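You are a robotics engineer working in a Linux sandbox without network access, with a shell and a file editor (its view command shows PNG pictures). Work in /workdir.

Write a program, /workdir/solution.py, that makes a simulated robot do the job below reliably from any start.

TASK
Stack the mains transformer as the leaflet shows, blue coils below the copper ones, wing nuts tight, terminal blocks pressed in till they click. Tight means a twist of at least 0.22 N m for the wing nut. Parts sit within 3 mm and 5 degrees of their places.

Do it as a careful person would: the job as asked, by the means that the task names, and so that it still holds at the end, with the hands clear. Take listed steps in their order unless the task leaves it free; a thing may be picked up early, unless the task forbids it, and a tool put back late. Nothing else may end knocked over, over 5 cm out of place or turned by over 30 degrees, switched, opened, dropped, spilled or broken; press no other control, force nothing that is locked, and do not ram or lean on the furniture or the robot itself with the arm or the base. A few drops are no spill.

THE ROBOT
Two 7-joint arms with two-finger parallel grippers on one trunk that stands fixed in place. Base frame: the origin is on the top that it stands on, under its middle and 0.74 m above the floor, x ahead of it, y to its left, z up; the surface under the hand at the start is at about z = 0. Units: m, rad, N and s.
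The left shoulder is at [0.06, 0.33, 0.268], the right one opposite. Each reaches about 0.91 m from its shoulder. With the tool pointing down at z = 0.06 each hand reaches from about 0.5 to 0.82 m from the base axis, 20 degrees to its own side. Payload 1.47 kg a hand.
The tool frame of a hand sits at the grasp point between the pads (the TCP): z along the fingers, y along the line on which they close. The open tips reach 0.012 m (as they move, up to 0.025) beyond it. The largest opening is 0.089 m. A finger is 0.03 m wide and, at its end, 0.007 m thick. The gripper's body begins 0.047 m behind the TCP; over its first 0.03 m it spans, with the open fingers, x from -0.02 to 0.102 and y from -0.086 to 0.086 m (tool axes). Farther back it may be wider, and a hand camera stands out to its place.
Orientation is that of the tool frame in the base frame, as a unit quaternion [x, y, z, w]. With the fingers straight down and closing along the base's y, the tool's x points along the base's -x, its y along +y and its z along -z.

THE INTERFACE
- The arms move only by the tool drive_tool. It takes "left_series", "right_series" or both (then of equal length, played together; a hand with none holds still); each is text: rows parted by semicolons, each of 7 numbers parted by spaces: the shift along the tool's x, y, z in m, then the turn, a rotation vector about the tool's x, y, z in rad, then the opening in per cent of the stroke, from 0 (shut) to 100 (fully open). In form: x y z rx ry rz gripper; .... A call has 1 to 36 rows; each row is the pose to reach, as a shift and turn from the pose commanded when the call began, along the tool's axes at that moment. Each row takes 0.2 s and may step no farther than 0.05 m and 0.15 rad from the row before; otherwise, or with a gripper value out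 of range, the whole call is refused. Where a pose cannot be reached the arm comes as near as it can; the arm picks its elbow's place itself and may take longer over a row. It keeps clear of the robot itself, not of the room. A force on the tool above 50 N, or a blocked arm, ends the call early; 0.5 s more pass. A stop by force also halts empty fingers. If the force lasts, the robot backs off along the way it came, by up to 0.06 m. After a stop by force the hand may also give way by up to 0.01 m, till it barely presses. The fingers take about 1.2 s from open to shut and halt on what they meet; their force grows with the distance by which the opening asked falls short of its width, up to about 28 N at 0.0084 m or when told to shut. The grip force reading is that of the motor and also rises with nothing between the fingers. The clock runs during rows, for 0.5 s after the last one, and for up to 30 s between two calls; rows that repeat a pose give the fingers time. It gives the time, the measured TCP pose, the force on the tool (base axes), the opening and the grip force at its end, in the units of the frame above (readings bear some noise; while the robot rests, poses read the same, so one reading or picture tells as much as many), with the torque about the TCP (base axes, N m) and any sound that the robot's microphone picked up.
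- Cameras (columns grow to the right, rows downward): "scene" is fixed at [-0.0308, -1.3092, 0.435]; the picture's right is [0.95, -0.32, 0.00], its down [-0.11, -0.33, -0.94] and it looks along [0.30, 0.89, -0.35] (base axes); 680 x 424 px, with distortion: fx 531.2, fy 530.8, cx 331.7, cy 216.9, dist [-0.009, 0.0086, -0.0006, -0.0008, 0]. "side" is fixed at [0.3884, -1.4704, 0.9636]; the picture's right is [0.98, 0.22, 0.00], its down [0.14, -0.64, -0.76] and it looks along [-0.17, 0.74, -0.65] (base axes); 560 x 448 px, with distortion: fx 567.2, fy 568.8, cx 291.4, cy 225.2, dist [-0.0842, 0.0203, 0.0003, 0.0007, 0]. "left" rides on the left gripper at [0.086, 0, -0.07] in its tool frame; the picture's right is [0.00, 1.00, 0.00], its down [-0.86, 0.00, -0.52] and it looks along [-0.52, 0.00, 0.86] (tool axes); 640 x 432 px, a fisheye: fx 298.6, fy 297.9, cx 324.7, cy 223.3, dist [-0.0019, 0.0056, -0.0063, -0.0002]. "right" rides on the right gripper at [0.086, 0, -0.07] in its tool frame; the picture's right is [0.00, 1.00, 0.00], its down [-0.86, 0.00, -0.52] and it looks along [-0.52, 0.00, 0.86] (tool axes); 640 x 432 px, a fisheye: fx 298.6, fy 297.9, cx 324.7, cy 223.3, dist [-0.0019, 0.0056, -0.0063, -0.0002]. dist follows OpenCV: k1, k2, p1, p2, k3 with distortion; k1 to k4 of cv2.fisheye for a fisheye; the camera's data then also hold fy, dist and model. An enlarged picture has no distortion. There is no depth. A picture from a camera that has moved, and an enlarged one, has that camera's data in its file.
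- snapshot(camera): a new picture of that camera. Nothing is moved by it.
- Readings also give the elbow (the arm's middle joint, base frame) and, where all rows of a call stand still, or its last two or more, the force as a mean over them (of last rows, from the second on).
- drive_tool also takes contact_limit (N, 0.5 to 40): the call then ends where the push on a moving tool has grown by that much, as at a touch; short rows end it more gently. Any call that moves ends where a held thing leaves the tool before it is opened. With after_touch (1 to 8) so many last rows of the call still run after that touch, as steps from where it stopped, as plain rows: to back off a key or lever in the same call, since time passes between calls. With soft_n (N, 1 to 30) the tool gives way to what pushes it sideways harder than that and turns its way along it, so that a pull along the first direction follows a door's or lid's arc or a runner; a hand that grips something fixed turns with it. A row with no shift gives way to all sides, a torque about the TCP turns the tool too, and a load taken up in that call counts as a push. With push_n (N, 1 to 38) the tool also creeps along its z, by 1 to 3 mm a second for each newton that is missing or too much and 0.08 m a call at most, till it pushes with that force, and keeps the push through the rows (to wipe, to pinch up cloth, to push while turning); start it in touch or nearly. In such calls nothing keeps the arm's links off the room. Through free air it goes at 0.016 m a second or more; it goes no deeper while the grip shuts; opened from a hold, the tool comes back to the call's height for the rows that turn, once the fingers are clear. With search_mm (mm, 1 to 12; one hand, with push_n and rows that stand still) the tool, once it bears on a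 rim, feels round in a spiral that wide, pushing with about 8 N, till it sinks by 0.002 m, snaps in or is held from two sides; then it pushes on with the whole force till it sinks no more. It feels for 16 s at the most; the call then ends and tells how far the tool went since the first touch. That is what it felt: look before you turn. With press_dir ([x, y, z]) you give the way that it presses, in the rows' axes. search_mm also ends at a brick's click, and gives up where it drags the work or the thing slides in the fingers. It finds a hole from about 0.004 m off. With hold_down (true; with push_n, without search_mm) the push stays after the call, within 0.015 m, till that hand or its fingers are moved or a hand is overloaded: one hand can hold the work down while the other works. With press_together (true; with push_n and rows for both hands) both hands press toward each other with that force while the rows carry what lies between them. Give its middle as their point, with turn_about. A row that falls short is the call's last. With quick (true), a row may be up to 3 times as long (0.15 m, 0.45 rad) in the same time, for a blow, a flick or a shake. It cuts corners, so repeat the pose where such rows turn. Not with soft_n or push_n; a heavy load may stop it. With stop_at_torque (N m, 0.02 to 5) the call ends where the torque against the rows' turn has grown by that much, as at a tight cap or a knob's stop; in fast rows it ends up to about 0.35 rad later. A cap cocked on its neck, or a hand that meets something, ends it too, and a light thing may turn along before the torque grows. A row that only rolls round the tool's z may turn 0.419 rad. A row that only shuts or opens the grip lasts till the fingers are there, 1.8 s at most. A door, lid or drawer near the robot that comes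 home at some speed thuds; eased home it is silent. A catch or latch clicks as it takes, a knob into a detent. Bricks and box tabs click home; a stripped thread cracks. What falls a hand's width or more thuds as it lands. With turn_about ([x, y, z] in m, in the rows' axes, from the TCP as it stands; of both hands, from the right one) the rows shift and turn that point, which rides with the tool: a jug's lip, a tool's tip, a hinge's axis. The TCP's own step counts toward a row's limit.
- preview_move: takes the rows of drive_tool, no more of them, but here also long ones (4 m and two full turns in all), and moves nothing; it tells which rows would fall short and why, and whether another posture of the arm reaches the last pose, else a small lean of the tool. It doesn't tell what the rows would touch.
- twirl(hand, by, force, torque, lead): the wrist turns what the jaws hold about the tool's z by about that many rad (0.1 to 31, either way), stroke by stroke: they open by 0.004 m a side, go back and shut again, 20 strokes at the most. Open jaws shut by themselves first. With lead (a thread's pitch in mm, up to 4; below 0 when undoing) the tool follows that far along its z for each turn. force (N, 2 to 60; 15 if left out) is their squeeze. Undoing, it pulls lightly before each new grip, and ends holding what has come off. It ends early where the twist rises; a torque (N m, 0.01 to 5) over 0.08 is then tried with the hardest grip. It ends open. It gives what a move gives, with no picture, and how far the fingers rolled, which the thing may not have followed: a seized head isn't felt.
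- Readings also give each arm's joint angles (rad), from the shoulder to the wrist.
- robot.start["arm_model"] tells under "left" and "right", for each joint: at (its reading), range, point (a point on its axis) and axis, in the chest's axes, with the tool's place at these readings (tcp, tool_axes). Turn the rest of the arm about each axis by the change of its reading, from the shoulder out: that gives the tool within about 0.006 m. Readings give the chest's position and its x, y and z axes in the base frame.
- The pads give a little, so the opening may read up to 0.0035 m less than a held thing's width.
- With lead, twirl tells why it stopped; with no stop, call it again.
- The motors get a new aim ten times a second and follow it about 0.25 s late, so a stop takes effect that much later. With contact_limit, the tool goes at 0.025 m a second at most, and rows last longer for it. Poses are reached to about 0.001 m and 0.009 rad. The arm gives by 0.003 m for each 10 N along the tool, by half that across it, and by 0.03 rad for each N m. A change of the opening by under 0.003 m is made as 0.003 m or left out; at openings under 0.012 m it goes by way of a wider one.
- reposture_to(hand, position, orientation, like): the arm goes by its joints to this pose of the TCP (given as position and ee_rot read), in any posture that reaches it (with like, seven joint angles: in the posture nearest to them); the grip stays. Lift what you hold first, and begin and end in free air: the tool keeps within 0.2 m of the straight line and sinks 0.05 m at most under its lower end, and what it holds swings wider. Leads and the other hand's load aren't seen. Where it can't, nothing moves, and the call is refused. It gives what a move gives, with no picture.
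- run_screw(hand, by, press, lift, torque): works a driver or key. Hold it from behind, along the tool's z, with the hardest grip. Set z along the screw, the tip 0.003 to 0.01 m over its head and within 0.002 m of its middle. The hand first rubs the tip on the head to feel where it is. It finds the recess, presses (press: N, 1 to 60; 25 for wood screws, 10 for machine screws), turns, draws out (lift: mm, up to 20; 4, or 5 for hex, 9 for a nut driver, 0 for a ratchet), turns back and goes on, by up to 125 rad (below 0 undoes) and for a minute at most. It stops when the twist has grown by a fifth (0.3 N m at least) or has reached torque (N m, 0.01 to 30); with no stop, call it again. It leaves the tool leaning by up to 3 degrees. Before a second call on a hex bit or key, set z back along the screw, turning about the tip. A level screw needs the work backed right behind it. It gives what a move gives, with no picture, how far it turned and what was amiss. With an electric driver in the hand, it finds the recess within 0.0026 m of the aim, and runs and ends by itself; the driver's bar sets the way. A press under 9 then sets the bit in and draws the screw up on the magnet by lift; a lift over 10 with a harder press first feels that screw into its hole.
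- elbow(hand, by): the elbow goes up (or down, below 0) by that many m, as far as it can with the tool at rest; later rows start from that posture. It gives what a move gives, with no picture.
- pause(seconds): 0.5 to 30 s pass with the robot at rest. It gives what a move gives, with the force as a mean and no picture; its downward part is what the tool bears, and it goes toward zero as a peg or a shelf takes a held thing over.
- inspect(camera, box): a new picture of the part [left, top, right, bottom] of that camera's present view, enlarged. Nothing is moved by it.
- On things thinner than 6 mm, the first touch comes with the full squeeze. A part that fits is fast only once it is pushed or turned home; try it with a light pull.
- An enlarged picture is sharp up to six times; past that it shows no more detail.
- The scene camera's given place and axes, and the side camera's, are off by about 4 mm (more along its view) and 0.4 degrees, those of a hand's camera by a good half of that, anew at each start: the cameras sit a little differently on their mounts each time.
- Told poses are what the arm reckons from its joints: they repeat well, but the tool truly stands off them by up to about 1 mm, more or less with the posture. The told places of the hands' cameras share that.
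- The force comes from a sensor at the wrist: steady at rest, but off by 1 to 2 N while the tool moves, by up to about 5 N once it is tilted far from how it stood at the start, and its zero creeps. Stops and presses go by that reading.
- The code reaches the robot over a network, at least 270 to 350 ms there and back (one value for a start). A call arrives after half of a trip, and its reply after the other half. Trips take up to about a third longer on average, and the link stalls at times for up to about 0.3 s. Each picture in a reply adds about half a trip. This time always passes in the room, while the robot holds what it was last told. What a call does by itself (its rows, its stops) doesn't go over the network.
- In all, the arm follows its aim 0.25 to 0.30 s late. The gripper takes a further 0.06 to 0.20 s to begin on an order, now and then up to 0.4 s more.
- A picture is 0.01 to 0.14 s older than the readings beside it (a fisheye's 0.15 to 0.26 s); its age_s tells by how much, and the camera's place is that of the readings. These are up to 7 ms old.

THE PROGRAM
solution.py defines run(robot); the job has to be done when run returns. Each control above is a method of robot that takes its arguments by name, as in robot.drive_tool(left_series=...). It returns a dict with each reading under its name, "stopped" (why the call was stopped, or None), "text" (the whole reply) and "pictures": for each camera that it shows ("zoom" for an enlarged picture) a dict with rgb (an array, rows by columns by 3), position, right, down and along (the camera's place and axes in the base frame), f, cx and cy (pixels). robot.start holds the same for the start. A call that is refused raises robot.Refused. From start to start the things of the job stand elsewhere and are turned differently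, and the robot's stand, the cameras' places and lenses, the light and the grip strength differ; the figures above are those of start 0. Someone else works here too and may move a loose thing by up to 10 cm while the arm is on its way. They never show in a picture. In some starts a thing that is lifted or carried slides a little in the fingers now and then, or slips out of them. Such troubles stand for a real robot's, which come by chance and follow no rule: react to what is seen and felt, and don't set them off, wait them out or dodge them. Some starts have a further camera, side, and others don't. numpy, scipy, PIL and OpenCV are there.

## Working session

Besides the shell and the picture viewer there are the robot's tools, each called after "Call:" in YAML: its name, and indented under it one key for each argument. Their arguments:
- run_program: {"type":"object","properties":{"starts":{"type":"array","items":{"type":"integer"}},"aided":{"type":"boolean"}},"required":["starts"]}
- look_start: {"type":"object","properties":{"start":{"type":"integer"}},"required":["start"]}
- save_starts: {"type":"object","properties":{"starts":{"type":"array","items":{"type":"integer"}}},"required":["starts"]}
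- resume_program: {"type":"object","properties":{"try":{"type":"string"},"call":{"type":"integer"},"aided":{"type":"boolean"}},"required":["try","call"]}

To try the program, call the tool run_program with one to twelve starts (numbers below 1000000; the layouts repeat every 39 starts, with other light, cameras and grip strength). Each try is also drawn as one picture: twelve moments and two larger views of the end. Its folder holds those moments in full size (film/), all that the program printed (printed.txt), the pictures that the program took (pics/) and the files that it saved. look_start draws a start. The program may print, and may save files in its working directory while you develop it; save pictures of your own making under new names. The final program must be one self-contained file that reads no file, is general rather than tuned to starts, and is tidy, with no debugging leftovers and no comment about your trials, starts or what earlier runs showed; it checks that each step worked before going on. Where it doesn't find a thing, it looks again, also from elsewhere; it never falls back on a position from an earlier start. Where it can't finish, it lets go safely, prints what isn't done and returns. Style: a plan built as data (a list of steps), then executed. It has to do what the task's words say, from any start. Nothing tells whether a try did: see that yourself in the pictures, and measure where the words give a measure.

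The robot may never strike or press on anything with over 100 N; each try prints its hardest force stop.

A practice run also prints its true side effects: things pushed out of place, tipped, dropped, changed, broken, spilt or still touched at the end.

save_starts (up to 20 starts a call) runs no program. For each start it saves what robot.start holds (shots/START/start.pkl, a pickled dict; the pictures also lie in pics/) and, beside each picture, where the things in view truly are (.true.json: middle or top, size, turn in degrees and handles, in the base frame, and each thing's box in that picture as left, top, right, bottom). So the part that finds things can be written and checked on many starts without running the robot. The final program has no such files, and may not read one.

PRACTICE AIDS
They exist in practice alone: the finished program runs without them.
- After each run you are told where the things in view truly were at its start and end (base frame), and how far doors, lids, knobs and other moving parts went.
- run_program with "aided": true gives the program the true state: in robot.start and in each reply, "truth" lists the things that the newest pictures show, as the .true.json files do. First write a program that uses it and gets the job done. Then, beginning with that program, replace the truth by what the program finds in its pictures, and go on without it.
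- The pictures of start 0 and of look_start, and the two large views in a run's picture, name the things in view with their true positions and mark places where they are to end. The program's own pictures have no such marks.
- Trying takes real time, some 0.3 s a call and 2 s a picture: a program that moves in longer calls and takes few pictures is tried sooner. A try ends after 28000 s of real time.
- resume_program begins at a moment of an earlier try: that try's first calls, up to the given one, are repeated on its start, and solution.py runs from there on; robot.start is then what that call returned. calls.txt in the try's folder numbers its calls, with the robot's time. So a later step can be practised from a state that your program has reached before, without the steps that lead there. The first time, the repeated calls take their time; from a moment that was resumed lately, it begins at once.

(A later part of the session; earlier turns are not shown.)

```bash
cd /workdir; cat src/c_vision.py
```

```text
# ---------------------------------------------------------------- pictures and model fitting

EDGE_FLOOR = 3.0                    # grey levels a pixel at which an edge counts by half
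ON_TOP = np.array([5 * MM, 5 * MM, 0.05 * MM, 0.001, 0.001, 0.2])
LOOSE = np.array([5 * MM, 5 * MM, 3 * MM, 0.2, 0.2, 0.2])
CORNERS = np.array(list(itertools.product((-1, 1), repeat=3)))
MOUNT_PLAY = np.array([2.5 * MM] * 3 + [0.004] * 3)


def sample(image, pixels):
    flat = pixels.reshape(-1, 2).astype(np.float32)
    padded = np.pad(flat, ((0, -len(flat) % 1024), (0, 0))).reshape(-1, 1024, 2)
    values = cv2.remap(image, padded, None, cv2.INTER_LINEAR)
    return values.reshape(-1, image.shape[2])[:len(flat)].reshape(*pixels.shape[:-1], -1)


def edge_field(image, blur):
    """Edge strength (0 to 1) times the cosine and sine of twice the edge's direction."""
    smooth = cv2.GaussianBlur(image, (0, 0), blur)
    gx, gy = (cv2.Sobel(smooth, cv2.CV_32F, *order) * (max(blur, 1.0) / 8) for order in ((1, 0), (0, 1)))
    xx, yy, xy = (gx * gx).mean(2), (gy * gy).mean(2), (gx * gy).mean(2)
    return np.dstack([yy - xx, -2 * xy]) / (xx + yy + EDGE_FLOOR ** 2)[..., None]


def doubled(directions):
    x, y = directions[..., 0], directions[..., 1]
    return np.stack([x * x - y * y, 2 * x * y], -1)


def colour_match(image, colour):
    """How well white-balanced pixels fit a named colour, from 0 to 1."""
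    red, green, blue = np.moveaxis(np.log(image + 4), -1, 0)
    warm, leafy = red - blue, green - (red + blue) / 2
    margin = {
        "red": lambda: np.minimum(red - green - 0.45, -leafy - 0.15),
        "blue": lambda: np.minimum(-warm - 0.6, blue - green - 0.35),
        "green": lambda: leafy - 0.3,
        "wood": lambda: np.minimum(warm - 0.25, leafy + 0.05),
        "brown": lambda: np.minimum(warm - 0.25, leafy + 0.12),
        "copper": lambda: np.maximum(np.minimum(0.35 - np.hypot(warm - 0.08, 2 * leafy), green - 4.75),
                                     np.minimum(warm - 1.0, leafy + 0.15)),
        "grey": lambda: 0.35 - np.hypot(warm, 2 * leafy),
    }[colour]()
    return np.clip(0.5 + margin / 0.2, 0, 1)


class Picture:
    """A picture of a hand's camera. The hand holds the correction of the camera's mount."""

    def __init__(self, data, hand):
        self.data, self.hand = data, hand
        self.tool, self.opening = hand.pose, hand.opening
        self.image = data["rgb"].astype(np.float32)
        axes = Rotation.from_matrix(np.stack([data["right"], data["down"], data["along"]], 1)).as_matrix()
        self.told_mount = inverse(self.tool) @ make_pose(axes, data["position"])
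        self.cache = {}

    @property
    def camera(self):
        return self.tool @ self.hand.mount_error @ self.told_mount

    def project(self, points):
        data = self.data
        local = to_local(self.camera, points)
        if data.get("model") == "fisheye":
            off_axis = np.maximum(np.hypot(local[..., 0], local[..., 1]), 1e-9)
            angle = np.minimum(np.arctan2(off_axis, local[..., 2]), 1.3)
            scale = angle * np.polyval([*data["dist"][::-1], 1], angle ** 2) / off_axis
        else:
            scale = 1 / np.maximum(local[..., 2], 1e-3)
        return local[..., :2] * scale[..., None] * (data["f"], data.get("fy", data["f"])) + (data["cx"], data["cy"])

    def inside(self, pixels):
        height, width = self.image.shape[:2]
        within = (pixels > 3).all(-1) & (pixels < (width - 4, height - 4)).all(-1)
        if self.data.get("model") == "fisheye":
            within &= np.linalg.norm(pixels - (self.data["cx"], self.data["cy"]), axis=-1) < self.data["f"]
        return within

    def footprint(self):
        """The part of the bench (x, y from and to) that the picture shows well."""
        ticks = np.arange(-0.4, 0.41, 0.02)
        points = np.array(list(itertools.product(ticks, ticks, [0.0]))) + self.camera[:3, 3] * (1, 1, 0)
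        steep = unit(self.camera[:3, 3] - points)[:, 2] > 0.74
        points = points[self.inside(self.project(points)) & steep, :2]
        return np.concatenate([points.min(0, initial=9), points.max(0, initial=-9)])

    def pixel_size(self, point):
        return np.linalg.norm(point - self.camera[:3, 3]) / self.data["f"]

    def directions(self, points, tangents):
        pixels = self.project(points)
        return pixels, unit(self.project(points + 1e-4 * tangents) - pixels)

    def filtered(self, function, blur):
        blur = 0.7 * 1.5 ** max(0, round(math.log(max(blur, 0.7) / 0.7, 1.5)))
        if (function, blur) not in self.cache:
            self.cache[function, blur] = function(self.image, blur)
        return self.cache[function, blur]

    def balanced(self, pixels, blur=0.0):
        """Colours at the pixels, with the cast of the picture's grey parts taken out."""
        if "cast" not in self.cache:
            colours = self.image[::4, ::4].reshape(-1, 3) + 1
            grey = colours[(colours.max(1) < 1.35 * colours.min(1)) & (colours.min(1) > 40)]
            self.cache["cast"] = np.median(grey / grey.mean(1, keepdims=True), 0) if len(grey) > 500 else 1
        image = self.filtered(blurred, blur) if blur else self.image
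        return (sample(image, pixels) / self.cache["cast"]).astype(np.float32)

    def unhidden(self, points, others):
        eye = self.camera[:3, 3]
        sights = unit(points - eye)
        free = self.inside(self.project(points))
        free &= ~hidden_by(hand_solids(self.opening), to_local(self.tool, eye), to_local(self.tool, points), -0.8 * MM)
        for thing in others:
            pose = self.tool @ self.hand.in_hand if thing is self.hand.load else thing.pose
            offset = pose[:3, 3] - eye
            near = free & (offset @ offset - (sights @ offset) ** 2 < (thing.shape.radius + 2 * MM) ** 2)
            if near.any():
                free[near] = ~hidden_by(thing.shape.solids, to_local(pose, eye), to_local(pose, points[near]), -0.8 * MM)
        return free

    def shows(self, thing, others):
        """Whether the thing is in plain view, and not far off."""
        points = to_world(thing.pose, thing.shape.edges[:, :3])
        steep = unit(self.camera[:3, 3] - thing.pose[:3, 3])[2] > 0.74
        return steep and self.unhidden(points, [other for other in others if other.shape.edges.size]).mean() > 0.7

    def explained(self, things):
        """A mask of the pixels that the hand and the things take up; of a board, only its rim."""
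        mask = np.zeros(self.image.shape[:2], np.uint8)
        grid = np.array(list(itertools.product((-1, -0.5, 0, 0.5, 1), repeat=3)))
        solids = [(hand_solids(self.opening), self.tool)]
        for thing in things:
            if thing.kind == "board":
                rim = self.project(to_world(thing.pose, thing.shape.edges[:, :3]))
                for column, row in np.clip(rim, -99, 999).astype(int).tolist():
                    cv2.circle(mask, (column, row), 3, 1, -1)
            elif thing.kind not in ("pedestal", "blocks"):
                solids.append((thing.shape.solids, thing.pose))
        for solid, pose in [(solid, pose) for group, pose in solids for solid in group]:
            points = to_world(pose, solid[:3] + grid * (solid[3:6] + 2 * MM))
            points = points[(points[:, 2] > -5 * MM) & (points[:, 2] < self.camera[2, 3] - 0.02)]
            if len(points):
                cv2.fillConvexPoly(mask, cv2.convexHull(np.clip(self.project(points), -999, 1999).astype(np.int32)), 1)
        return mask[..., None].astype(np.float32)

    def off_known_edges(self, things, width):
        """A mask that leaves out the edges of the things."""
        mask = np.ones(self.image.shape[:2], np.uint8)
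        for thing in things:
            edges = self.visible_edges(thing.shape, thing.pose, [other for other in things if other is not thing])
            strokes = [self.project(to_world(thing.pose, edges[:, :3] + ahead * edges[:, 3:])) for ahead in (-width, width)]
            cv2.polylines(mask, np.stack(strokes, 1).astype(np.int32), False, 0,
                          max(1, round(width / self.pixel_size(thing.pose[:3, 3]))))
        return mask[..., None].astype(np.float32)

    def visible_edges(self, shape, pose, others):
        eye = to_local(pose, self.camera[:3, 3])
        edges = shape.outline(eye)
        edges = edges[~hidden_by(shape.solids, eye, edges[:, :3], 0.45 * MM)]
        return edges[self.unhidden(to_world(pose, edges[:, :3]), others)]


def blurred(image, blur):
    return cv2.GaussianBlur(image, (0, 0), blur)


def nearest_edges(picture, points, tangents, reach):
    """For each model sample: the edge found across it, the way across, and whether there is one."""
    pixels, along = picture.directions(points, tangents)
    across = along[:, ::-1] * (-1, 1)
    span = max(1.5, reach / picture.pixel_size(points.mean(0)))
    step = max(0.5, span / 8)
    offsets = np.arange(-math.ceil(span / step) - 2, math.ceil(span / step) + 3) * step
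    grid = (pixels[:, None, None] + offsets[:, None, None] * across[:, None, None]
            + np.arange(-2, 3)[:, None] * max(1.0, step) * along[:, None, None])
    profile = sample(picture.filtered(blurred, step), grid).mean(2)
    slope = np.sqrt(((profile[:, 2:] - profile[:, :-2]) ** 2).mean(2))
    before, peak, after = slope[:, :-2], slope[:, 1:-1], slope[:, 2:]
    offsets = offsets[2:-2]
    merit = ((peak >= before) & (peak > after)) * peak / (peak + 12) * np.exp(-0.7 * (offsets / span) ** 2)
    best = (np.arange(len(points)), merit.argmax(1))
    fine = 0.5 * (before - after)[best] / np.minimum((before - 2 * peak + after)[best], -1e-6)
    found = (merit[best] > 0) & (peak[best] > 2.0)
    return pixels + across * (offsets[best[1]] + step * np.clip(fine, -1, 1))[:, None], across, found


def edge_equations(picture, shape, pose, others, reach):
    """Distances (m) from the model's edges to the seen ones, their points, and their gradients."""
    edges = picture.visible_edges(shape, pose, others)
    if len(edges) < 6:
        return np.zeros(0), np.zeros((0, 3)), np.zeros((0, 3))
    points = to_world(pose, edges[:, :3])
    seen, across, found = nearest_edges(picture, points, edges[:, 3:] @ pose[:3, :3].T, reach)
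    pixels = picture.project(points)
    gradient = np.stack([((picture.project(points + 1e-5 * e) - pixels) * across).sum(1) for e in np.eye(3)], 1) / 1e-5
    scale = np.linalg.norm(gradient, axis=1)
    return (((seen - pixels) * across).sum(1) / scale)[found], points[found], (gradient / scale[:, None])[found]


def twist_rows(frame, points, gradient):
    local = gradient @ frame[:3, :3]
    return np.hstack([local, np.cross(to_local(frame, points), local)])


def refine(shape, pose, pictures, others, play=ON_TOP, axes=np.eye(3), reach=2 * MM, calibrate=False):
    """Moves the model onto the pictures' edges, within play along axes; may fit the mount too."""
    start = make_pose(axes, pose[:3, 3])
    hand = pictures[0].hand
    play = np.concatenate([play, MOUNT_PLAY if calibrate else np.full(6, 1e-9)])
    twist = np.concatenate([np.zeros(6), to_twist(hand.mount_error) if calibrate else np.zeros(6)])
    body = inverse(start) @ pose
    for stage in np.repeat(np.geomspace(reach, min(reach, 0.45 * MM), 4), 2):
        normal, pull = np.diag(play ** -2.0), -twist * play ** -2.0
        for picture in pictures:
            miss, points, gradient = edge_equations(picture, shape, pose, others, stage)
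            rows = np.hstack([twist_rows(make_pose(axes, pose[:3, 3]), points, gradient),
                              -twist_rows(picture.tool, points, gradient)])
            noise = max(stage / 3, 0.4 * picture.pixel_size(pose[:3, 3]))
            weights = 0.25 / (noise ** 2 + miss ** 2)
            normal += rows.T @ (rows * weights[:, None])
            pull += rows.T @ (miss * weights)
        twist += play * np.linalg.solve(normal * np.outer(play, play), pull * play)
        pose = start @ from_twist(twist[:6]) @ body
        if calibrate:
            hand.mount_error = from_twist(twist[6:])
    return pose


def wrong_marks(shape, pose, picture, others):
    """For each mark in plain view, whether it is as green as the middle of its face and should not be, or the reverse."""
    marks = np.array(shape.marks).reshape(-1, 4)
    points, middles = to_world(pose, marks[:, :3] * MM), to_world(pose, marks[:, :3] * (0, MM, MM))
    facing = (unit(middles - pose[:3, 3]) * unit(picture.camera[:3, 3] - points)).sum(1) > 0.35
    at_mark, at_middle = np.log(picture.balanced(picture.project(np.array([points, middles]))) + 4) @ (-0.5, 1, -0.5)
    return ((at_mark > 0.55 * at_middle) != marks[:, 3])[facing & picture.unhidden(points, others)]


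def support(shape, pose, pictures, others):
    """How much of the model's visible outline the pictures bear out; about 1 for a good fit."""
    votes, faults = [], []
    for picture in pictures:
        faults += list(wrong_marks(shape, pose, picture, others)) if shape.marks else []
        edges = picture.visible_edges(shape, pose, others)
        if len(edges):
            pixels, along = picture.directions(to_world(pose, edges[:, :3]), edges[:, 3:] @ pose[:3, :3].T)
            strengths = picture.filtered(edge_field, 0.2 * MM / picture.pixel_size(pose[:3, 3]))
            votes += list((sample(strengths, pixels) * doubled(along)).sum(1))
    return float(np.sum(votes) / max(len(votes), 30) / shape.crisp - 0.4 * np.sum(faults) / max(len(faults), 4))


def sweep(shape, pose, pictures, others, spans, step, axes=np.eye(3)):
    """The best pose on a grid that runs over spans (three shifts, three turns) along axes."""
    steps = [step] * 3 + [min(1.2 * step / shape.radius, 0.12)] * 3
    ticks = [np.arange(-round(span / s), round(span / s) + 1) * s for span, s in zip(spans, steps)]
    shifts = np.array(list(itertools.product(*ticks[:3]))) @ axes.T
    best = (-1.0, pose)
    for angles in itertools.product(*ticks[3:]):
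        turned = make_pose(Rotation.from_rotvec(axes @ angles).as_matrix() @ pose[:3, :3], pose[:3, 3])
        total, count = np.zeros(len(shifts)), 0
        for picture in pictures:
            edges = picture.visible_edges(shape, turned, others)
            edges = edges[::1 + len(edges) // 150]
            if len(edges):
                points = to_world(turned, edges[:, :3])
                along = picture.directions(points, edges[:, 3:] @ turned[:3, :3].T)[1]
                strengths = picture.filtered(edge_field, 0.4 * step / picture.pixel_size(pose[:3, 3]))
                total += (sample(strengths, picture.project(points + shifts[:, None])) * doubled(along)).sum((1, 2))
                count += len(edges)
        scores = total / max(count, 30)
        if scores.max() > best[0]:
            best = (scores.max(), shift(*shifts[scores.argmax()]) @ turned)
    return best[1]


def fit_mount(thing, pictures, others):
    """Fits the thing and the camera's mount together, starting from where each view alone puts the thing."""
    shape, hand, rows, sides = thing.shape, pictures[0].hand, [np.eye(6)[2:] * [[9], [0.1], [0.1], [0.1]]], [np.zeros(4)]
    hand.mount_error = np.eye(4)
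    for picture in pictures:
        pose = sweep(shape, thing.pose, [picture], others, (16 * MM, 16 * MM, 0, 0, 0, 0.04), 2 * MM)
        pose = refine(shape, pose, [picture], others, reach=3 * MM)
        if support(shape, pose, [picture], others) > 0.5:
            sight = unit(pose[:3, 3] - picture.camera[:3, 3])
            across = np.eye(3) - np.outer(sight, sight)
            rows.append(across @ np.hstack([np.eye(3), -picture.tool[:3, :3]]))
            sides.append(across @ (pose - thing.pose)[:3, 3])
    shifts = np.linalg.lstsq(np.vstack(rows), np.concatenate(sides), rcond=None)[0]
    hand.mount_error = shift(*shifts[3:])
    return refine(shape, shift(*shifts[:2]) @ thing.pose, pictures, others, reach=4 * MM, calibrate=True)


def face_colour(shape, lying, pose, pictures, others):
    """How well the colour of the thing's upper face fits."""
    points = to_world(pose @ inverse(lying.pose), np.c_[lying.face, np.full(len(lying.face), lying.level)])
    votes = [vote for picture in pictures for vote in
             colour_match(picture.balanced(picture.project(points)), shape.colour)[picture.unhidden(points, others)]]
    return float(np.mean(votes)) if votes else 0.0


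def cast_edges(shape, pose, sight):
    """The edges that show along the line of sight: their points and directions in the base's axes."""
    eye = to_local(pose, pose[:3, 3] - sight)
    edges = shape.outline(eye)
    edges = edges[~hidden_by(shape.solids, eye, edges[:, :3], 0.45 * MM)]
    return to_world(pose, edges[:, :3]), edges[:, 3:] @ pose[:3, :3].T


def kernel_of(points, tangents, face, cell, half):
    """Edges and points of the thing's own colour, all in a plane, as a correlation kernel."""
    kernel = np.zeros((2 * half + 1, 2 * half + 1, 3), np.float32)
    columns, rows = np.rint(points / cell + half).astype(int).T
    np.add.at(kernel[..., :2], (rows, columns), doubled(unit(tangents)) / len(rows))
    columns, rows = np.rint(face / cell + half).astype(int).T
    np.add.at(kernel[..., 2], (rows, columns), 0.5 / len(rows))
    return kernel


def face_template(shape, lying, heading, cell):
    points, tangents = cast_edges(shape, turn(Z, heading) @ lying.pose, np.array([0, 1e-3, -5]))
    level = (abs(points[:, 2] - lying.level) < 2.5 * MM) & (abs(tangents[:, 2]) < 0.5)
    half = math.ceil(np.linalg.norm(points[level, :2], axis=1).max() / cell) + 1
    return kernel_of(points[level, :2], tangents[level, :2], lying.face @ turn(Z, heading)[:2, :2].T, cell, half)


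def layers_of(picture, plane, colour, trusted):
    """The picture laid out on a plane: the edges, where they are trusted, and the lack of the colour."""
    pixels = picture.project(plane)
    middle = plane[len(plane) // 2, plane.shape[1] // 2]
    blur = 0.4 * np.linalg.norm(plane[0, 1] - plane[0, 0]) / picture.pixel_size(middle)
    view = blurred(picture.balanced(pixels, blur * (blur > 1)), 0.5)
    layers = np.dstack([edge_field(view, 1.0) * sample(trusted, pixels), colour_match(view, colour) - 1])
    return np.where(picture.inside(pixels)[..., None], layers, (0, 0, -1)).astype(np.float32)


def detect(kind, lying, floor, picture, area, others, count):
    """Likely poses of a kind lying on a floor, from its upper face; area is x, y from and to."""
    shape = SHAPES[kind]
    cell = float(np.clip(shape.radius / 25, 1.4 * MM, 3 * MM))
    margin = shape.radius + 2 * cell
    xs, ys = (np.arange(area[k] - margin, area[k + 2] + margin, cell) for k in (X, Y))
    plane = np.dstack([*np.meshgrid(xs, ys), np.full((len(ys), len(xs)), floor + lying.level)])
    layers = layers_of(picture, plane, shape.colour, 1 - picture.explained(others))
    best, headings = np.full(plane.shape[:2], -1.0), np.zeros(plane.shape[:2])
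    for heading in np.arange(0, lying.period + 1e-6, min(2.2 * cell / shape.radius, 0.2)):
        kernel = face_template(shape, lying, heading, cell)
        scores = np.pad(cv2.matchTemplate(layers, kernel, cv2.TM_CCORR), len(kernel) // 2, constant_values=-1)
        headings[scores > best] = heading
        best = np.maximum(best, scores)
    best[(plane[..., :2] < area[:2]).any(2) | (plane[..., :2] > area[2:]).any(2)] = -1
    poses = []
    while len(poses) < count and best.max() > 0.15:
        peak = np.unravel_index(best.argmax(), best.shape)
        best[np.linalg.norm(plane - plane[peak], axis=2) < max(0.012, 0.3 * shape.radius)] = -1
        pose = shift(*plane[peak][:2], floor) @ turn(Z, headings[peak]) @ lying.pose
        if all(distance_to(t.shape.solids, to_local(t.pose, pose[:3, 3])) > -1 * MM for t in others):
            poses.append(pose)
    return poses


@functools.cache
def all_tips(kind):
    """Turns that tip a kind in all ways that look different, its rests first."""
    shape, ups = SHAPES[kind], np.zeros((0, 3))
    turns = np.array(shape.alike + shape.similar * bool(shape.marks))[:, :3, :3]
    for up in [*(lying.pose[2, :3] for lying in shape.rests), *unit(np.random.default_rng(0).normal(size=(2000, 3)))]:
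        if (turns @ up @ ups.T).max(initial=0) < math.cos(0.24):
            ups = np.vstack([ups, up])
    return [tipped_up(np.eye(4), up) for up in ups]


def body_template(shape, pose, sight, cell, half):
    """The whole thing, cast along the line of sight on the level of its middle."""
    cast = np.vstack([np.eye(2), -sight[:2] / sight[2]])
    points, tangents = cast_edges(shape, pose, sight)
    inner = (shape.solids[:, None, :3] + 0.6 * CORNERS * shape.solids[:, None, 3:6]).reshape(-1, 3)
    return kernel_of(points @ cast, tangents @ cast, to_world(pose, inner) @ cast, cell, half)


def search(kind, pictures, middle, spans, others):
    """Likely poses of a kind that may lie any way at all, within spans of a point; the best come first."""
    shape = SHAPES[kind]
    cell = float(np.clip(shape.radius / 18, 1.3 * MM, 3.5 * MM))
    sights = [middle - picture.camera[:3, 3] for picture in pictures]
    half = math.ceil(shape.radius / cell / abs(unit(np.array(sights))[:, Z]).min()) + 1
    reach = math.ceil(spans[X] / cell)
    size = fft.next_fast_len(2 * (half + reach) + 1, True)
    ticks = (np.arange(size) - half - reach) * cell
    levels = np.arange(max(middle[Z] - spans[Z], 3 * MM), middle[Z] + spans[Z], 3.5 * cell)
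    planes = np.stack(np.meshgrid(middle[X] + ticks, middle[Y] + ticks, levels), -1).transpose(2, 0, 1, 3)
    places = planes[:, half:half + 2 * reach + 1, half:half + 2 * reach + 1]
    room = np.min([places[..., Z], *(distance_to(t.shape.solids, to_local(t.pose, places)) for t in others)], 0)
    borne = (room < shape.radius) & (room > -2 * cell)
    planes, places, borne = (each[borne.any((1, 2))] for each in (planes, places, borne))
    spectra = []
    for picture in pictures:
        trusted = picture.off_known_edges(others, 2.5 * cell)
        spectra.append([layers_of(picture, plane, shape.colour, trusted)
                        * picture.unhidden(plane.reshape(-1, 3), others).reshape(size, size, 1) for plane in planes])
    spectra = fft.rfft2(np.concatenate(spectra, -1).transpose(0, 3, 1, 2))
    turns = [turn(Z, heading) @ tip for tip in all_tips(kind)
             for heading in np.arange(0, 2 * math.pi, 2.5 * cell / shape.radius)]
    best, which = np.full(borne.shape, -1.0, np.float32), np.zeros(borne.shape, int)
    for k, pose in enumerate(turns):
        kernels = np.dstack([body_template(shape, pose, sight, cell, half) for sight in sights])
        product = (spectra * fft.rfft2(kernels.transpose(2, 0, 1), (size, size)).conj()).sum(1)
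        scores = fft.irfft2(product, (size, size))[:, :2 * reach + 1, :2 * reach + 1] / len(pictures)
        better = (scores > best) & borne
        best[better], which[better] = scores[better], k
    while best.max() > 0:
        peak = np.unravel_index(best.argmax(), best.shape)
        best[np.linalg.norm(places - places[peak], axis=-1) < spans[X] / 6] = -1
        yield shift(*places[peak]) @ turns[which[peak]]
```

```bash
cd /workdir; cat src/d_arm.py src/e_bench.py
```

```text
# ---------------------------------------------------------------- arms and hands

STROKE = 0.0887
ROW_SHIFT, ROW_TURN, ROWS_A_CALL = 0.045, 0.135, 36
JOINT_MARGIN, WRIST = 0.08, 0.25     # the wrist lies about that far behind the TCP
FAR = 30 * MM


def polar(poses, base):
    """Radius and bearing from an arm's base, height, bearing less heading, and lean."""
    x, y = poses[..., 0, 3] - base[0], poses[..., 1, 3] - base[1]
    bearing = np.arctan2(y, x)
    twist = wrapped(bearing - heading_of(poses))
    return np.stack([np.hypot(x, y), bearing, poses[..., 2, 3], twist, lean_of(poses)], -1)


def heading_of(poses):
    return np.arctan2(poses[..., 0, 1], -poses[..., 1, 1])


def lean_of(poses):
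    return np.arctan2(poses[..., 2, 0], -poses[..., 2, 2])


def from_polar(place, base):
    radius, bearing, height, twist, lean = place
    position = (base[0] + radius * math.cos(bearing), base[1] + radius * math.sin(bearing), height)
    return tool_pose(position, bearing - twist, lean)


class Arm:
    """The joints of one arm, to judge beforehand which poses it reaches in comfort."""

    def __init__(self, model, chest):
        axes, points = np.array(model["axis"]) @ chest[:3, :3].T, to_world(chest, np.array(model["point"]))
        self.at, self.base, self.hand_side = np.array(model["at"]), points[0], round(axes[0, 2])
        self.low, self.high = (np.array(model["range"]) + (JOINT_MARGIN, -JOINT_MARGIN)).T
        self.tool = chest @ make_pose(np.transpose(model["tool_axes"]), model["tcp"])
        self.axes, self.points = np.c_[axes, np.zeros(7)], np.c_[points, np.ones(7)]
        self.screws = np.zeros((7, 4, 4))
        self.screws[:, :3, :3] = np.cross(np.eye(3), axes[:, None])
        self.screws[:, :3, 3] = np.cross(points, axes)

    def forward(self, joints):
        """Tool poses, and each joint's axis and a point on it."""
        frames, axes, points = np.tile(np.eye(4), (len(joints), 1, 1)), [], []
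        for k, screw in enumerate(self.screws):
            axes.append(frames[:, :3] @ self.axes[k])
            points.append(frames[:, :3] @ self.points[k])
            angle = (joints[:, k] - self.at[k])[:, None, None]
            frames = frames @ (np.eye(4) + np.sin(angle) * screw + (1 - np.cos(angle)) * (screw @ screw))
        return frames @ self.tool, np.stack(axes, 1), np.stack(points, 1)

    def solve(self, poses):
        """Joint angles for the poses, and a cost that grows near the limits (inf: out of reach)."""
        place = polar(poses @ shift(z=-WRIST), self.base)
        joints = np.tile([0.0, 0.2, 0.0, 2.0, 0.0, 1.0, 0.0], (len(poses), 1))
        joints[:, 0], joints[:, 6] = self.hand_side * place[:, 1], self.hand_side * place[:, 3]
        freedom = np.array([1, 1, 0.25, 1, 1, 1, 1])
        for _ in range(24):
            tools, axes, points = self.forward(joints)
            turns = Rotation.from_matrix(poses[:, :3, :3] @ tools[:, :3, :3].swapaxes(1, 2)).as_rotvec()
            miss = np.c_[poses[:, :3, 3] - tools[:, :3, 3], 0.3 * turns]
            rates = np.dstack([np.cross(axes, tools[:, None, :3, 3] - points), 0.3 * axes]) * freedom[:, None]
            step = (rates @ np.linalg.solve(rates.swapaxes(1, 2) @ rates + 2e-4 * np.eye(6), miss[..., None]))[..., 0]
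            step /= np.maximum(1, abs(step).max(1, keepdims=True) / 0.35)
            joints = np.clip(joints + step * freedom, self.low, self.high)
        room = np.minimum(joints - self.low, self.high - joints).min(1)
        stretch = np.linalg.norm(points[:, 5] - self.base, axis=1)
        cost = (0.6 * np.clip(1 - room / 0.3, 0, 1) + np.clip((stretch - 0.6) / 0.04, 0, 2)
                + 0.3 * abs(joints[:, 2]) + 0.2 * joints[:, 4] ** 2 + 0.03 * joints[:, 6] ** 2)
        return joints, np.where((np.linalg.norm(miss, axis=1) < 1.5 * MM) & (stretch < 0.643), cost, np.inf)

    def link_balls(self, joints):
        """Balls (x, y, z, radius) round the wrist and forearm."""
        points = self.forward(joints)[2]
        shares = np.array([0.0, 0.25, 0.5])[:, None]
        middles = points[:, None, 5] * (1 - shares) + points[:, None, 3] * shares
        return np.dstack([middles, np.full(middles.shape[:2], (0.085, 0.07, 0.075))])


def tip_balls(opening):
    """Balls (x, y, z, radius) that fill the finger tips, in the tool frame."""
    y, tip = opening / 2 / MM, tip_reach(opening) / MM
    half = [(x, y + out, tip - 1.2, 1.2) for x in (-14.3, -7, 0, 7, 14.3) for out in (1.2, 5.8)]
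    half += [(x, y + 3.5, tip - back, 3.5) for x in (-12, -4, 4, 12) for back in (6, 13)]
    return np.vstack([half, np.multiply(half, (1, -1, 1, 1))]) * MM


def hand_balls(opening):
    """Balls that fill fingers, body and camera."""
    y, tip = opening / 2 / MM, tip_reach(opening) / MM
    half = [(x, y + 3.5, tip - back, 3.5) for x in (-12, 12) for back in (22, 31, 40)]
    half += [(x, y + 7, tip - back, 7) for x in (-4, 4) for back in (21, 32, 43)]
    half += [(x, y + out, tip - back, 13) for x in (-3, 3) for out, back in ((12, 53), (24, 65), (36, 79))]
    half += [(x, y, -53, 6) for x in (-15.5, -5, 5, 15.5) for y in (4, 12, 21, 31)]
    half += [(0, 11, -68, 20), (0, 32, -68, 20), (0, 26, -95, 28), (0, 15, -140, 40),
             (-42, 10, -105, 16), (-42, 10, -122, 16)]
    middle = [(93, 0, -83, 25), (50, 0, -122, 12), (64, 0, -112, 12), (78, 0, -103, 12),
              (0, 0, -190, 54), (0, 0, -255, 78)]
    return np.vstack([tip_balls(opening), np.vstack([half, np.multiply(half, (1, -1, 1, 1)), middle]) * MM])


def load_balls(shape):
    """Balls that fill a carried part, in its own frame."""
    half = (abs(shape.solids[:, :3]) + shape.solids[:, 3:6]).max(0)
    radius = max(half.min(), 7 * MM)
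    ticks = [np.linspace(-1, 1, math.ceil(h / radius)) * max(h - radius, 0) for h in half]
    return np.array([(*middle, 1.3 * radius) for middle in itertools.product(*ticks)])


def moved_balls(poses, balls):
    middles = balls[..., :3] @ poses[..., :3, :3].swapaxes(-1, -2) + poses[..., None, :3, 3]
    return np.concatenate([middles, np.broadcast_to(balls[..., 3:], (*middles.shape[:-1], 1))], -1)


def clearance(balls, things, above=-np.inf, below=np.inf):
    """The least distance, up to FAR, of each set of balls from the solids whose tops lie in a range."""
    gaps = np.full(balls.shape[:-1], FAR)
    for thing in things:
        solids = thing.shape.solids
        tops = to_world(thing.pose, solids[:, :3])[:, 2] + solids[:, 3:6] @ abs(thing.pose[2, :3])
        solids = solids[(tops > above) & (tops <= below)]
        if len(solids):
            local = to_local(thing.pose, balls[..., :3])
            reach = balls[..., 3:] + FAR
            near = ((local > (solids[:, :3] - solids[:, 3:6]).min(0) - reach)
                    & (local < (solids[:, :3] + solids[:, 3:6]).max(0) + reach)).all(-1)
            gaps[near] = np.minimum(gaps[near], distance_to(solids, local[near]) - balls[near][:, 3])
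    return gaps.min(-1)


def between(start, end, shift_step=ROW_SHIFT, turn_step=ROW_TURN):
    """Evenly spaced poses after start up to end."""
    twist = to_twist(inverse(start) @ end)
    count = max(1, math.ceil(np.linalg.norm(twist[:3]) / shift_step - 1e-6),
                math.ceil(np.linalg.norm(twist[3:]) / turn_step - 1e-6))
    return [start @ from_twist(twist * k / count) for k in range(1, count + 1)]


class Hand:
    """One arm with its gripper and camera.

    Rows count from the commanded pose, which the robot does not tell and reaches with some
    scatter. It is kept as aim: the sum of the rows, drawn toward the readings.
    """

    def __init__(self, robot, name):
        self.robot, self.name = robot, name
        start = robot.start
        self.arm = Arm(start["arm_model"][name], make_pose(np.transpose(start["chest axes"]), start["chest position"]))
        self.mount_error, self.calibrated = np.eye(4), False
        self.load, self.held_width, self.heard = None, 0.0, ""
        self.gripped = self.in_hand = np.eye(4)     # the load in the tool frame: as gripped, as last seen
        self.read(start)
        self.asked = self.opening
        self.lens = Picture(start["pictures"][name], self)

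    def read(self, reply, aim=None, trust=0.35):
        self.pose = make_pose(Rotation.from_quat(reply[self.name + "_ee_rot"]).as_matrix(),
                              reply[self.name + "_position"])
        self.aim = self.pose if aim is None else aim @ from_twist(trust * to_twist(inverse(aim) @ self.pose))
        self.opening = reply[self.name + "_opening"]
        self.joints = np.array(reply[self.name + "_joint angles"])
        self.force = np.array(reply[self.name + "_ft_force"])
        self.torque = np.array(reply[self.name + "_wrist_torque"])
        self.heard += str(reply.get("heard", ""))
        if self.load:
            self.load.pose = self.pose @ self.in_hand

    @property
    def clicked(self):
        """Whether a push fit has been heard to go home, and not to come out again."""
        return max(self.heard.rfind("snap"), self.heard.rfind("click")) > self.heard.rfind("pop")

    def series(self, poses):
        share = float(np.clip(100 * self.asked / STROKE, 0, 100))
        rows = np.array([to_twist(inverse(self.aim) @ pose) for pose in poses])
        for before, row in zip(rows, rows[1:]):
            if np.linalg.norm(row[3:] - before[3:]) > math.pi:
                row[3:] -= 2 * math.pi * unit(row[3:])
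        return {self.name + "_series": ";".join(" ".join(f"{v:.5f}" for v in (*row, share)) for row in rows)}

    def drive(self, rows, trust=0.35, **options):
        """Plays the poses as rows, and tells why the robot stopped early, if it did."""
        reply = self.robot.drive_tool(**self.series(rows), **options)
        short = any("out of reach" in key for key in reply)
        self.read(reply, None if short or reply["stopped"] or "push_n" in options else rows[-1], trust)
        if self.load and (self.opening < self.held_width - 5 * MM or "left the tool" in str(reply["stopped"])):
            raise Lost(f"the {self.load.kind} slipped from the fingers")
        if short:
            raise OutOfReach(f"the {self.name} arm fell short")
        return reply["stopped"]

    def follow(self, poses):
        """Moves through free air along the poses."""
        rows = [row for a, b in zip([self.aim, *poses], poses) for row in between(a, b)]
        while rows:
            rows = between(self.aim, rows[0])[:-1] + rows + rows[-1:] * (len(rows) < ROWS_A_CALL)
            way = [self.aim, *rows[:ROWS_A_CALL]]
            if self.drive(way[1:], 0.35 if len(rows) < 5 else 0.8):
                reached = np.argmin([np.linalg.norm(row - self.pose) for row in way])
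                self.drive(between(self.aim, way[max(reached - 2, 0)]))
                raise Blocked(f"the {self.name} arm met something on its way")
            rows = rows[ROWS_A_CALL:]

    def lower(self, pose, limit, step, way=UP):
        """Comes straight down to the pose until the push grows by limit; tells how far short of it that was."""
        height = (self.aim - pose)[:3, 3] @ way
        top = raised(pose, height, way)
        rows = between(self.aim, top, 1 * MM, 0.02) + between(top, pose, max(step, height / 24))
        stopped = self.drive(rows[-ROWS_A_CALL:], 0.1, contact_limit=limit)
        short = (self.pose - pose)[:3, 3] @ way
        if stopped and gap_between(self.pose, raised(pose, short, way)) < 1.5 * MM:
            self.aim = raised(pose, short, way)
        return short

    def sink(self, pose, limit, step):
        """Lowers again after each touch, for as long as that gains ground."""
        before, short = np.inf, self.lower(pose, limit, step)
        while 1.5 * MM < short < before - 0.6 * MM:
            before, short = short, self.lower(pose, limit, step)
        return short

    def rise(self, height):
        self.follow([raised(self.aim, height)])

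    def lift_elbow(self):
        """Long moves let the elbow drift to one side, where the joints soon reach their stops."""
        if abs(self.joints[2]) > 0.7:
            with contextlib.suppress(self.robot.Refused):
                self.read(self.robot.elbow(hand=self.name, by=0.2), self.aim, 0.0)

    def roll(self, axis, angle, step, descent=0.0, **options):
        """Turns clockwise about the upright through the point axis, sinking by descent."""
        shares = np.linspace(0, 1, 1 + min(math.ceil(abs(angle) / step), ROWS_A_CALL))[1:]
        return self.drive([shift(*axis[:2], -descent * share) @ turn(Z, -angle * share) @ shift(*-axis[:2]) @ self.aim
                           for share in shares], **options)

    def arc_to(self, end, bulge):
        """Poses that swing the wrist round the arm's base. For a wide turn the tool hangs straight
        on the way, since turning it while it leans can wind the wrist up against its stops."""
        ends = np.array([tool_pose(pose[:3, 3], heading_of(pose), lean_of(pose)) for pose in (self.pose, end)])
        first, last = polar(ends @ shift(z=-WRIST), self.arm.base)
        first[2], last[2] = ends[:, 2, 3]
        if abs(first[3]) > 2 and first[3] * self.arm.hand_side * self.joints[6] < 0:
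            first[3] -= math.copysign(2 * math.pi, first[3])
        corners = np.array([first[3:], (first[3], 0), (last[3], 0), last[3:]])
        corners = corners if abs(last - first)[3] > 0.7 else corners[[0, -1]]
        turned = np.cumsum(np.r_[0, abs(np.diff(corners, axis=0)).max(1) + 1e-6])
        change = abs(last - first)
        shares = np.linspace(0, 1, 2 + int(max(change[0] / 0.03, change[1] * max(first[0], last[0]) / 0.03,
                                               turned[-1] / 0.12)))
        places = first + shares[:, None] * (last - first)
        places[:, 0] += bulge * np.sin(math.pi * shares) ** 0.5
        places[:, 3:] = np.transpose([np.interp(shares * turned[-1], turned, column) for column in corners.T])
        poses = np.array([from_polar(place, self.arm.base) for place in places]) @ shift(z=WRIST)
        poses[:, 2, 3] = places[:, 2]
        return poses

    def would_reach(self, poses):
        poses = poses[::-1][::1 + len(poses) // ROWS_A_CALL][::-1]
        return "fall short" not in self.robot.preview_move(**self.series(poses))["text"]

    def set_fingers(self, opening):
        self.asked = min(opening, STROKE)
        self.drive([self.aim] * 2, 0.0)

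    def snapshot(self):
        return Picture(self.robot.snapshot(camera=self.name)["pictures"][self.name], self)

    def zoom(self, point, size):
        """An enlarged picture that spans size at the point."""
        point = to_world(self.lens.tool @ inverse(self.pose), point)
        height, width = self.lens.image.shape[:2]
        half = int(np.clip(size / 2 / self.lens.pixel_size(point), 45, 170))
        column, row = np.clip(self.lens.project(point), half, (width - half, height - half)).astype(int).tolist()
        box_asked = [column - half, row - half, column + half, row + half]
        return Picture(self.robot.inspect(camera=self.name, box=box_asked)["pictures"]["zoom"], self)

    def balls(self):
        """Balls round the hand and what it carries, in the tool frame."""
        own = hand_balls(max(self.opening, self.asked))
        return np.vstack([own, moved_balls(self.in_hand, load_balls(self.load.shape))]) if self.load else own


# ---------------------------------------------------------------- what lies on the bench

# For each kind: how many there are, and the height (mm) of what it is laid out on.
KIT = {"board": (1, 0), "bar": (1, 12), "spacer": (4, 17), "blue coil": (2, 0), "copper coil": (2, 0),
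       "sleeve": (2, 10), "washer": (2, 18), "yoke": (1, 0), "terminal": (2, 0), "nut": (2, 0)}
LANDMARKS = ("bar", "spacer", "blue coil")
BENCH_HALF_WIDTH = 0.56
FOUND_SUPPORT, FOUND_COLOUR = 0.4, 0.45


def overlap(one, other):
    return np.concatenate([np.maximum(one[:2], other[:2]), np.minimum(one[2:], other[2:])])


def square_about(pose, half):
    return np.concatenate([pose[:2, 3] - half, pose[:2, 3] + half])


def distinct(things):
    """The things by falling score, less those that lie within a better one."""
    kept = []
    for thing in sorted(things, key=lambda thing: -thing.score):
        if all(gap_between(thing.pose, other.pose) > min(thing.shape.radius, 20 * MM) for other in kept):
            kept.append(thing)
    return kept


class Bench:
    """The things that have been found, and where."""

    def __init__(self):
        self.things = [Thing("robot", np.eye(4))]
        self.fitted = {}        # the parts that are in place, with their seats
        self.room = Thing("room", np.eye(4))
        self.area = np.array([-0.05, -1.05, 0.7, 0.7])

    def of_kind(self, kind):
        return [thing for thing in self.things if thing.kind == kind]

    def loose(self, kind):
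        return [thing for thing in self.of_kind(kind) if thing not in self.fitted]

    def besides(self, *left_out):
        return [thing for thing in self.things if thing not in left_out]

    def covers(self, pose):
        return (pose[:2, 3] > self.area[:2]).all() and (pose[:2, 3] < self.area[2:]).all()

    def obstacles(self, hand, *left_out):
        return self.besides(*left_out) + [self.room, Thing("parked arm", shift(hand.arm.base[0], -hand.arm.base[1]))]

    def floor_under(self, point):
        """The height of the highest low top of a holder under the point."""
        column = np.array([(point[0], point[1], z) for z in np.arange(40, -1, -1) * MM])
        gaps = np.min([distance_to(thing.shape.solids, to_local(thing.pose, column))
                       for thing in self.things if not thing.shape.grips], 0)
        return float(column[gaps < 0.5 * MM, 2].max(initial=0.0))

    def judged(self, kind, pose, picture):
        pose = refine(SHAPES[kind], pose, [picture], self.things, reach=3 * MM)
        return Thing(kind, pose, support(SHAPES[kind], pose, [picture], self.things))

    def candidates(self, kind, lying, floor, picture, area):
        """Things of the kind that the picture bears out, lying on the floor or on a holder above it."""
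        shape, eye = SHAPES[kind], picture.camera[:3, 3]
        for pose in detect(kind, lying, floor, picture, area, self.things, 8):
            rise = self.floor_under(pose[:3, 3]) if shape.grips and not floor else 0
            pose = shift(*(eye - pose[:3, 3]) * rise / (eye[2] - pose[2, 3])) @ pose
            if face_colour(shape, lying, pose, [picture], self.things) > FOUND_COLOUR / 2:
                thing = self.judged(kind, pose, picture)
                if thing.score > FOUND_SUPPORT and face_colour(shape, lying, thing.pose, [picture],
                                                               self.things) > FOUND_COLOUR:
                    yield thing

    def find(self, kind, count, pictures, area, ways):
        """The likeliest things of the kind; ways are pairs of a rest and a floor."""
        found = []
        for picture in pictures if count else []:
            seen = overlap(overlap(area, picture.footprint()), picture.camera[1, 3] + np.array([-9, -0.22, 9, 0.22]))
            if min(seen[2:] - seen[:2]) > 0.02:
                found += [thing for way in ways for thing in self.candidates(kind, *way, picture, seen)]
        found = distinct(found)[:count + 4]
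        for thing in found:
            views = [self.judged(kind, thing.pose, picture).score for picture in pictures
                     if picture.shows(thing, self.things)]
            thing.score = float(np.mean([thing.score, *views]))
        return [thing for thing in distinct(found)[:count] if thing.score > FOUND_SUPPORT]

    def weighed(self, kind, pose, pictures, play):
        """The thing, fitted to the pictures; it scores less where it would be hidden or inside other things."""
        shape = SHAPES[kind]
        pose = refine(shape, pose, pictures, self.things, play, reach=4 * MM)
        points = to_world(pose, shape.edges[:, :3])
        inside = np.min([points[:, Z], *(distance_to(t.shape.solids, to_local(t.pose, points)) for t in self.things)], 0)
        shown, in_all = (sum(len(picture.visible_edges(shape, pose, others)) for picture in pictures)
                         for others in (self.things, []))
        return Thing(kind, pose, support(shape, pose, pictures, self.things) * min(2.5 * shown / (in_all + 1), 1)
                     - 2 * np.mean(inside < -2.5 * MM))

    def locate(self, kind, guess, pictures):
        """The best fit of a thing that may lie any way at all, near the guess."""
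        shape = SHAPES[kind]
        poses = [guess, *itertools.islice(search(kind, pictures, guess[:3, 3], [24 * MM] * 3, self.things), 4)]
        thing = max((self.weighed(kind, pose, pictures, LOOSE) for pose in poses), key=lambda each: each.score)
        thing = max([thing, *(self.weighed(kind, thing.pose @ other, pictures, LOOSE) for other in shape.similar)],
                    key=lambda each: each.score)
        floor = floor_of(shape, thing.pose)
        flat = self.weighed(kind, levelled(shape, thing.pose, floor), pictures, ON_TOP)
        if flat.score < thing.score - 0.04:
            return thing
        known = self.floor_under(flat.pose[:3, 3])
        return replace(flat, pose=levelled(shape, flat.pose, known if abs(floor - known) < 3 * MM else floor))

    def find_core(self, pictures):
        self.things += self.find("core", 1, pictures, self.area, [(SHAPES["core"].rests[0], 0.0)])
        if not self.of_kind("core"):
            return False
        middle = self.of_kind("core")[0].pose[1, 3]
        self.room.pose = shift(y=middle)
        self.area[1::2] = middle - BENCH_HALF_WIDTH, middle + BENCH_HALF_WIDTH
        shape = SHAPES["leaflet"]
        near = [picture for picture in pictures if abs(picture.camera[1, 3] - middle) < 0.45]
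        pose = sweep(shape, shift(0.54, middle) @ shape.rests[0].pose, near, [], (0.06, 0.25, 0, 0, 0, 0.14), 6 * MM)
        self.things.append(Thing("leaflet", refine(shape, pose, near, [], ON_TOP, reach=8 * MM)))
        return True

    def find_kit(self, kinds, pictures):
        """Looks for what is missing of the kinds, as they are laid out; tells whether all are there now."""
        for kind in kinds:
            shape, (count, floor) = SHAPES[kind], KIT[kind]
            for thing in self.find(kind, count - len(self.of_kind(kind)), pictures, self.area,
                                   [(shape.rests[0], floor * MM)]):
                self.things.append(thing)
                if shape.holder:
                    self.things.append(Thing(shape.holder, raised(thing.pose, -thing.pose[2, 3])))
            for board in self.of_kind("board"):
                if sum(side * np.sign(to_local(board.pose, thing.pose[:3, 3])[Y])
                       for name, side in (("sleeve", 1), ("washer", -1)) for thing in self.of_kind(name)) < 0:
                    board.pose = board.pose @ turn(Z, math.pi)
        return all(len(self.of_kind(kind)) == KIT[kind][0] for kind in kinds)

    def free_spots(self, thing, near):
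        """Bare places on the bench for the thing, spread out, the best first."""
        xs, ys = np.arange(0.14, 0.52, 0.02), np.arange(self.area[1] + 0.1, self.area[3] - 0.1, 0.02)
        points = np.array(list(itertools.product(xs, ys, [5 * MM])))
        room = np.min([distance_to(t.shape.solids, to_local(t.pose, points)) for t in self.besides(thing)], 0)
        room -= thing.shape.radius
        cost = np.linalg.norm(points[:, :2] - near, axis=1) + 5 * np.clip(0.06 - room, 0, None)
        cost[room < 15 * MM] = np.inf
        while np.isfinite(cost.min()):
            best = points[cost.argmin()]
            cost[np.linalg.norm(points - best, axis=1) < 0.09] = np.inf
            yield shift(best[0], best[1])
```

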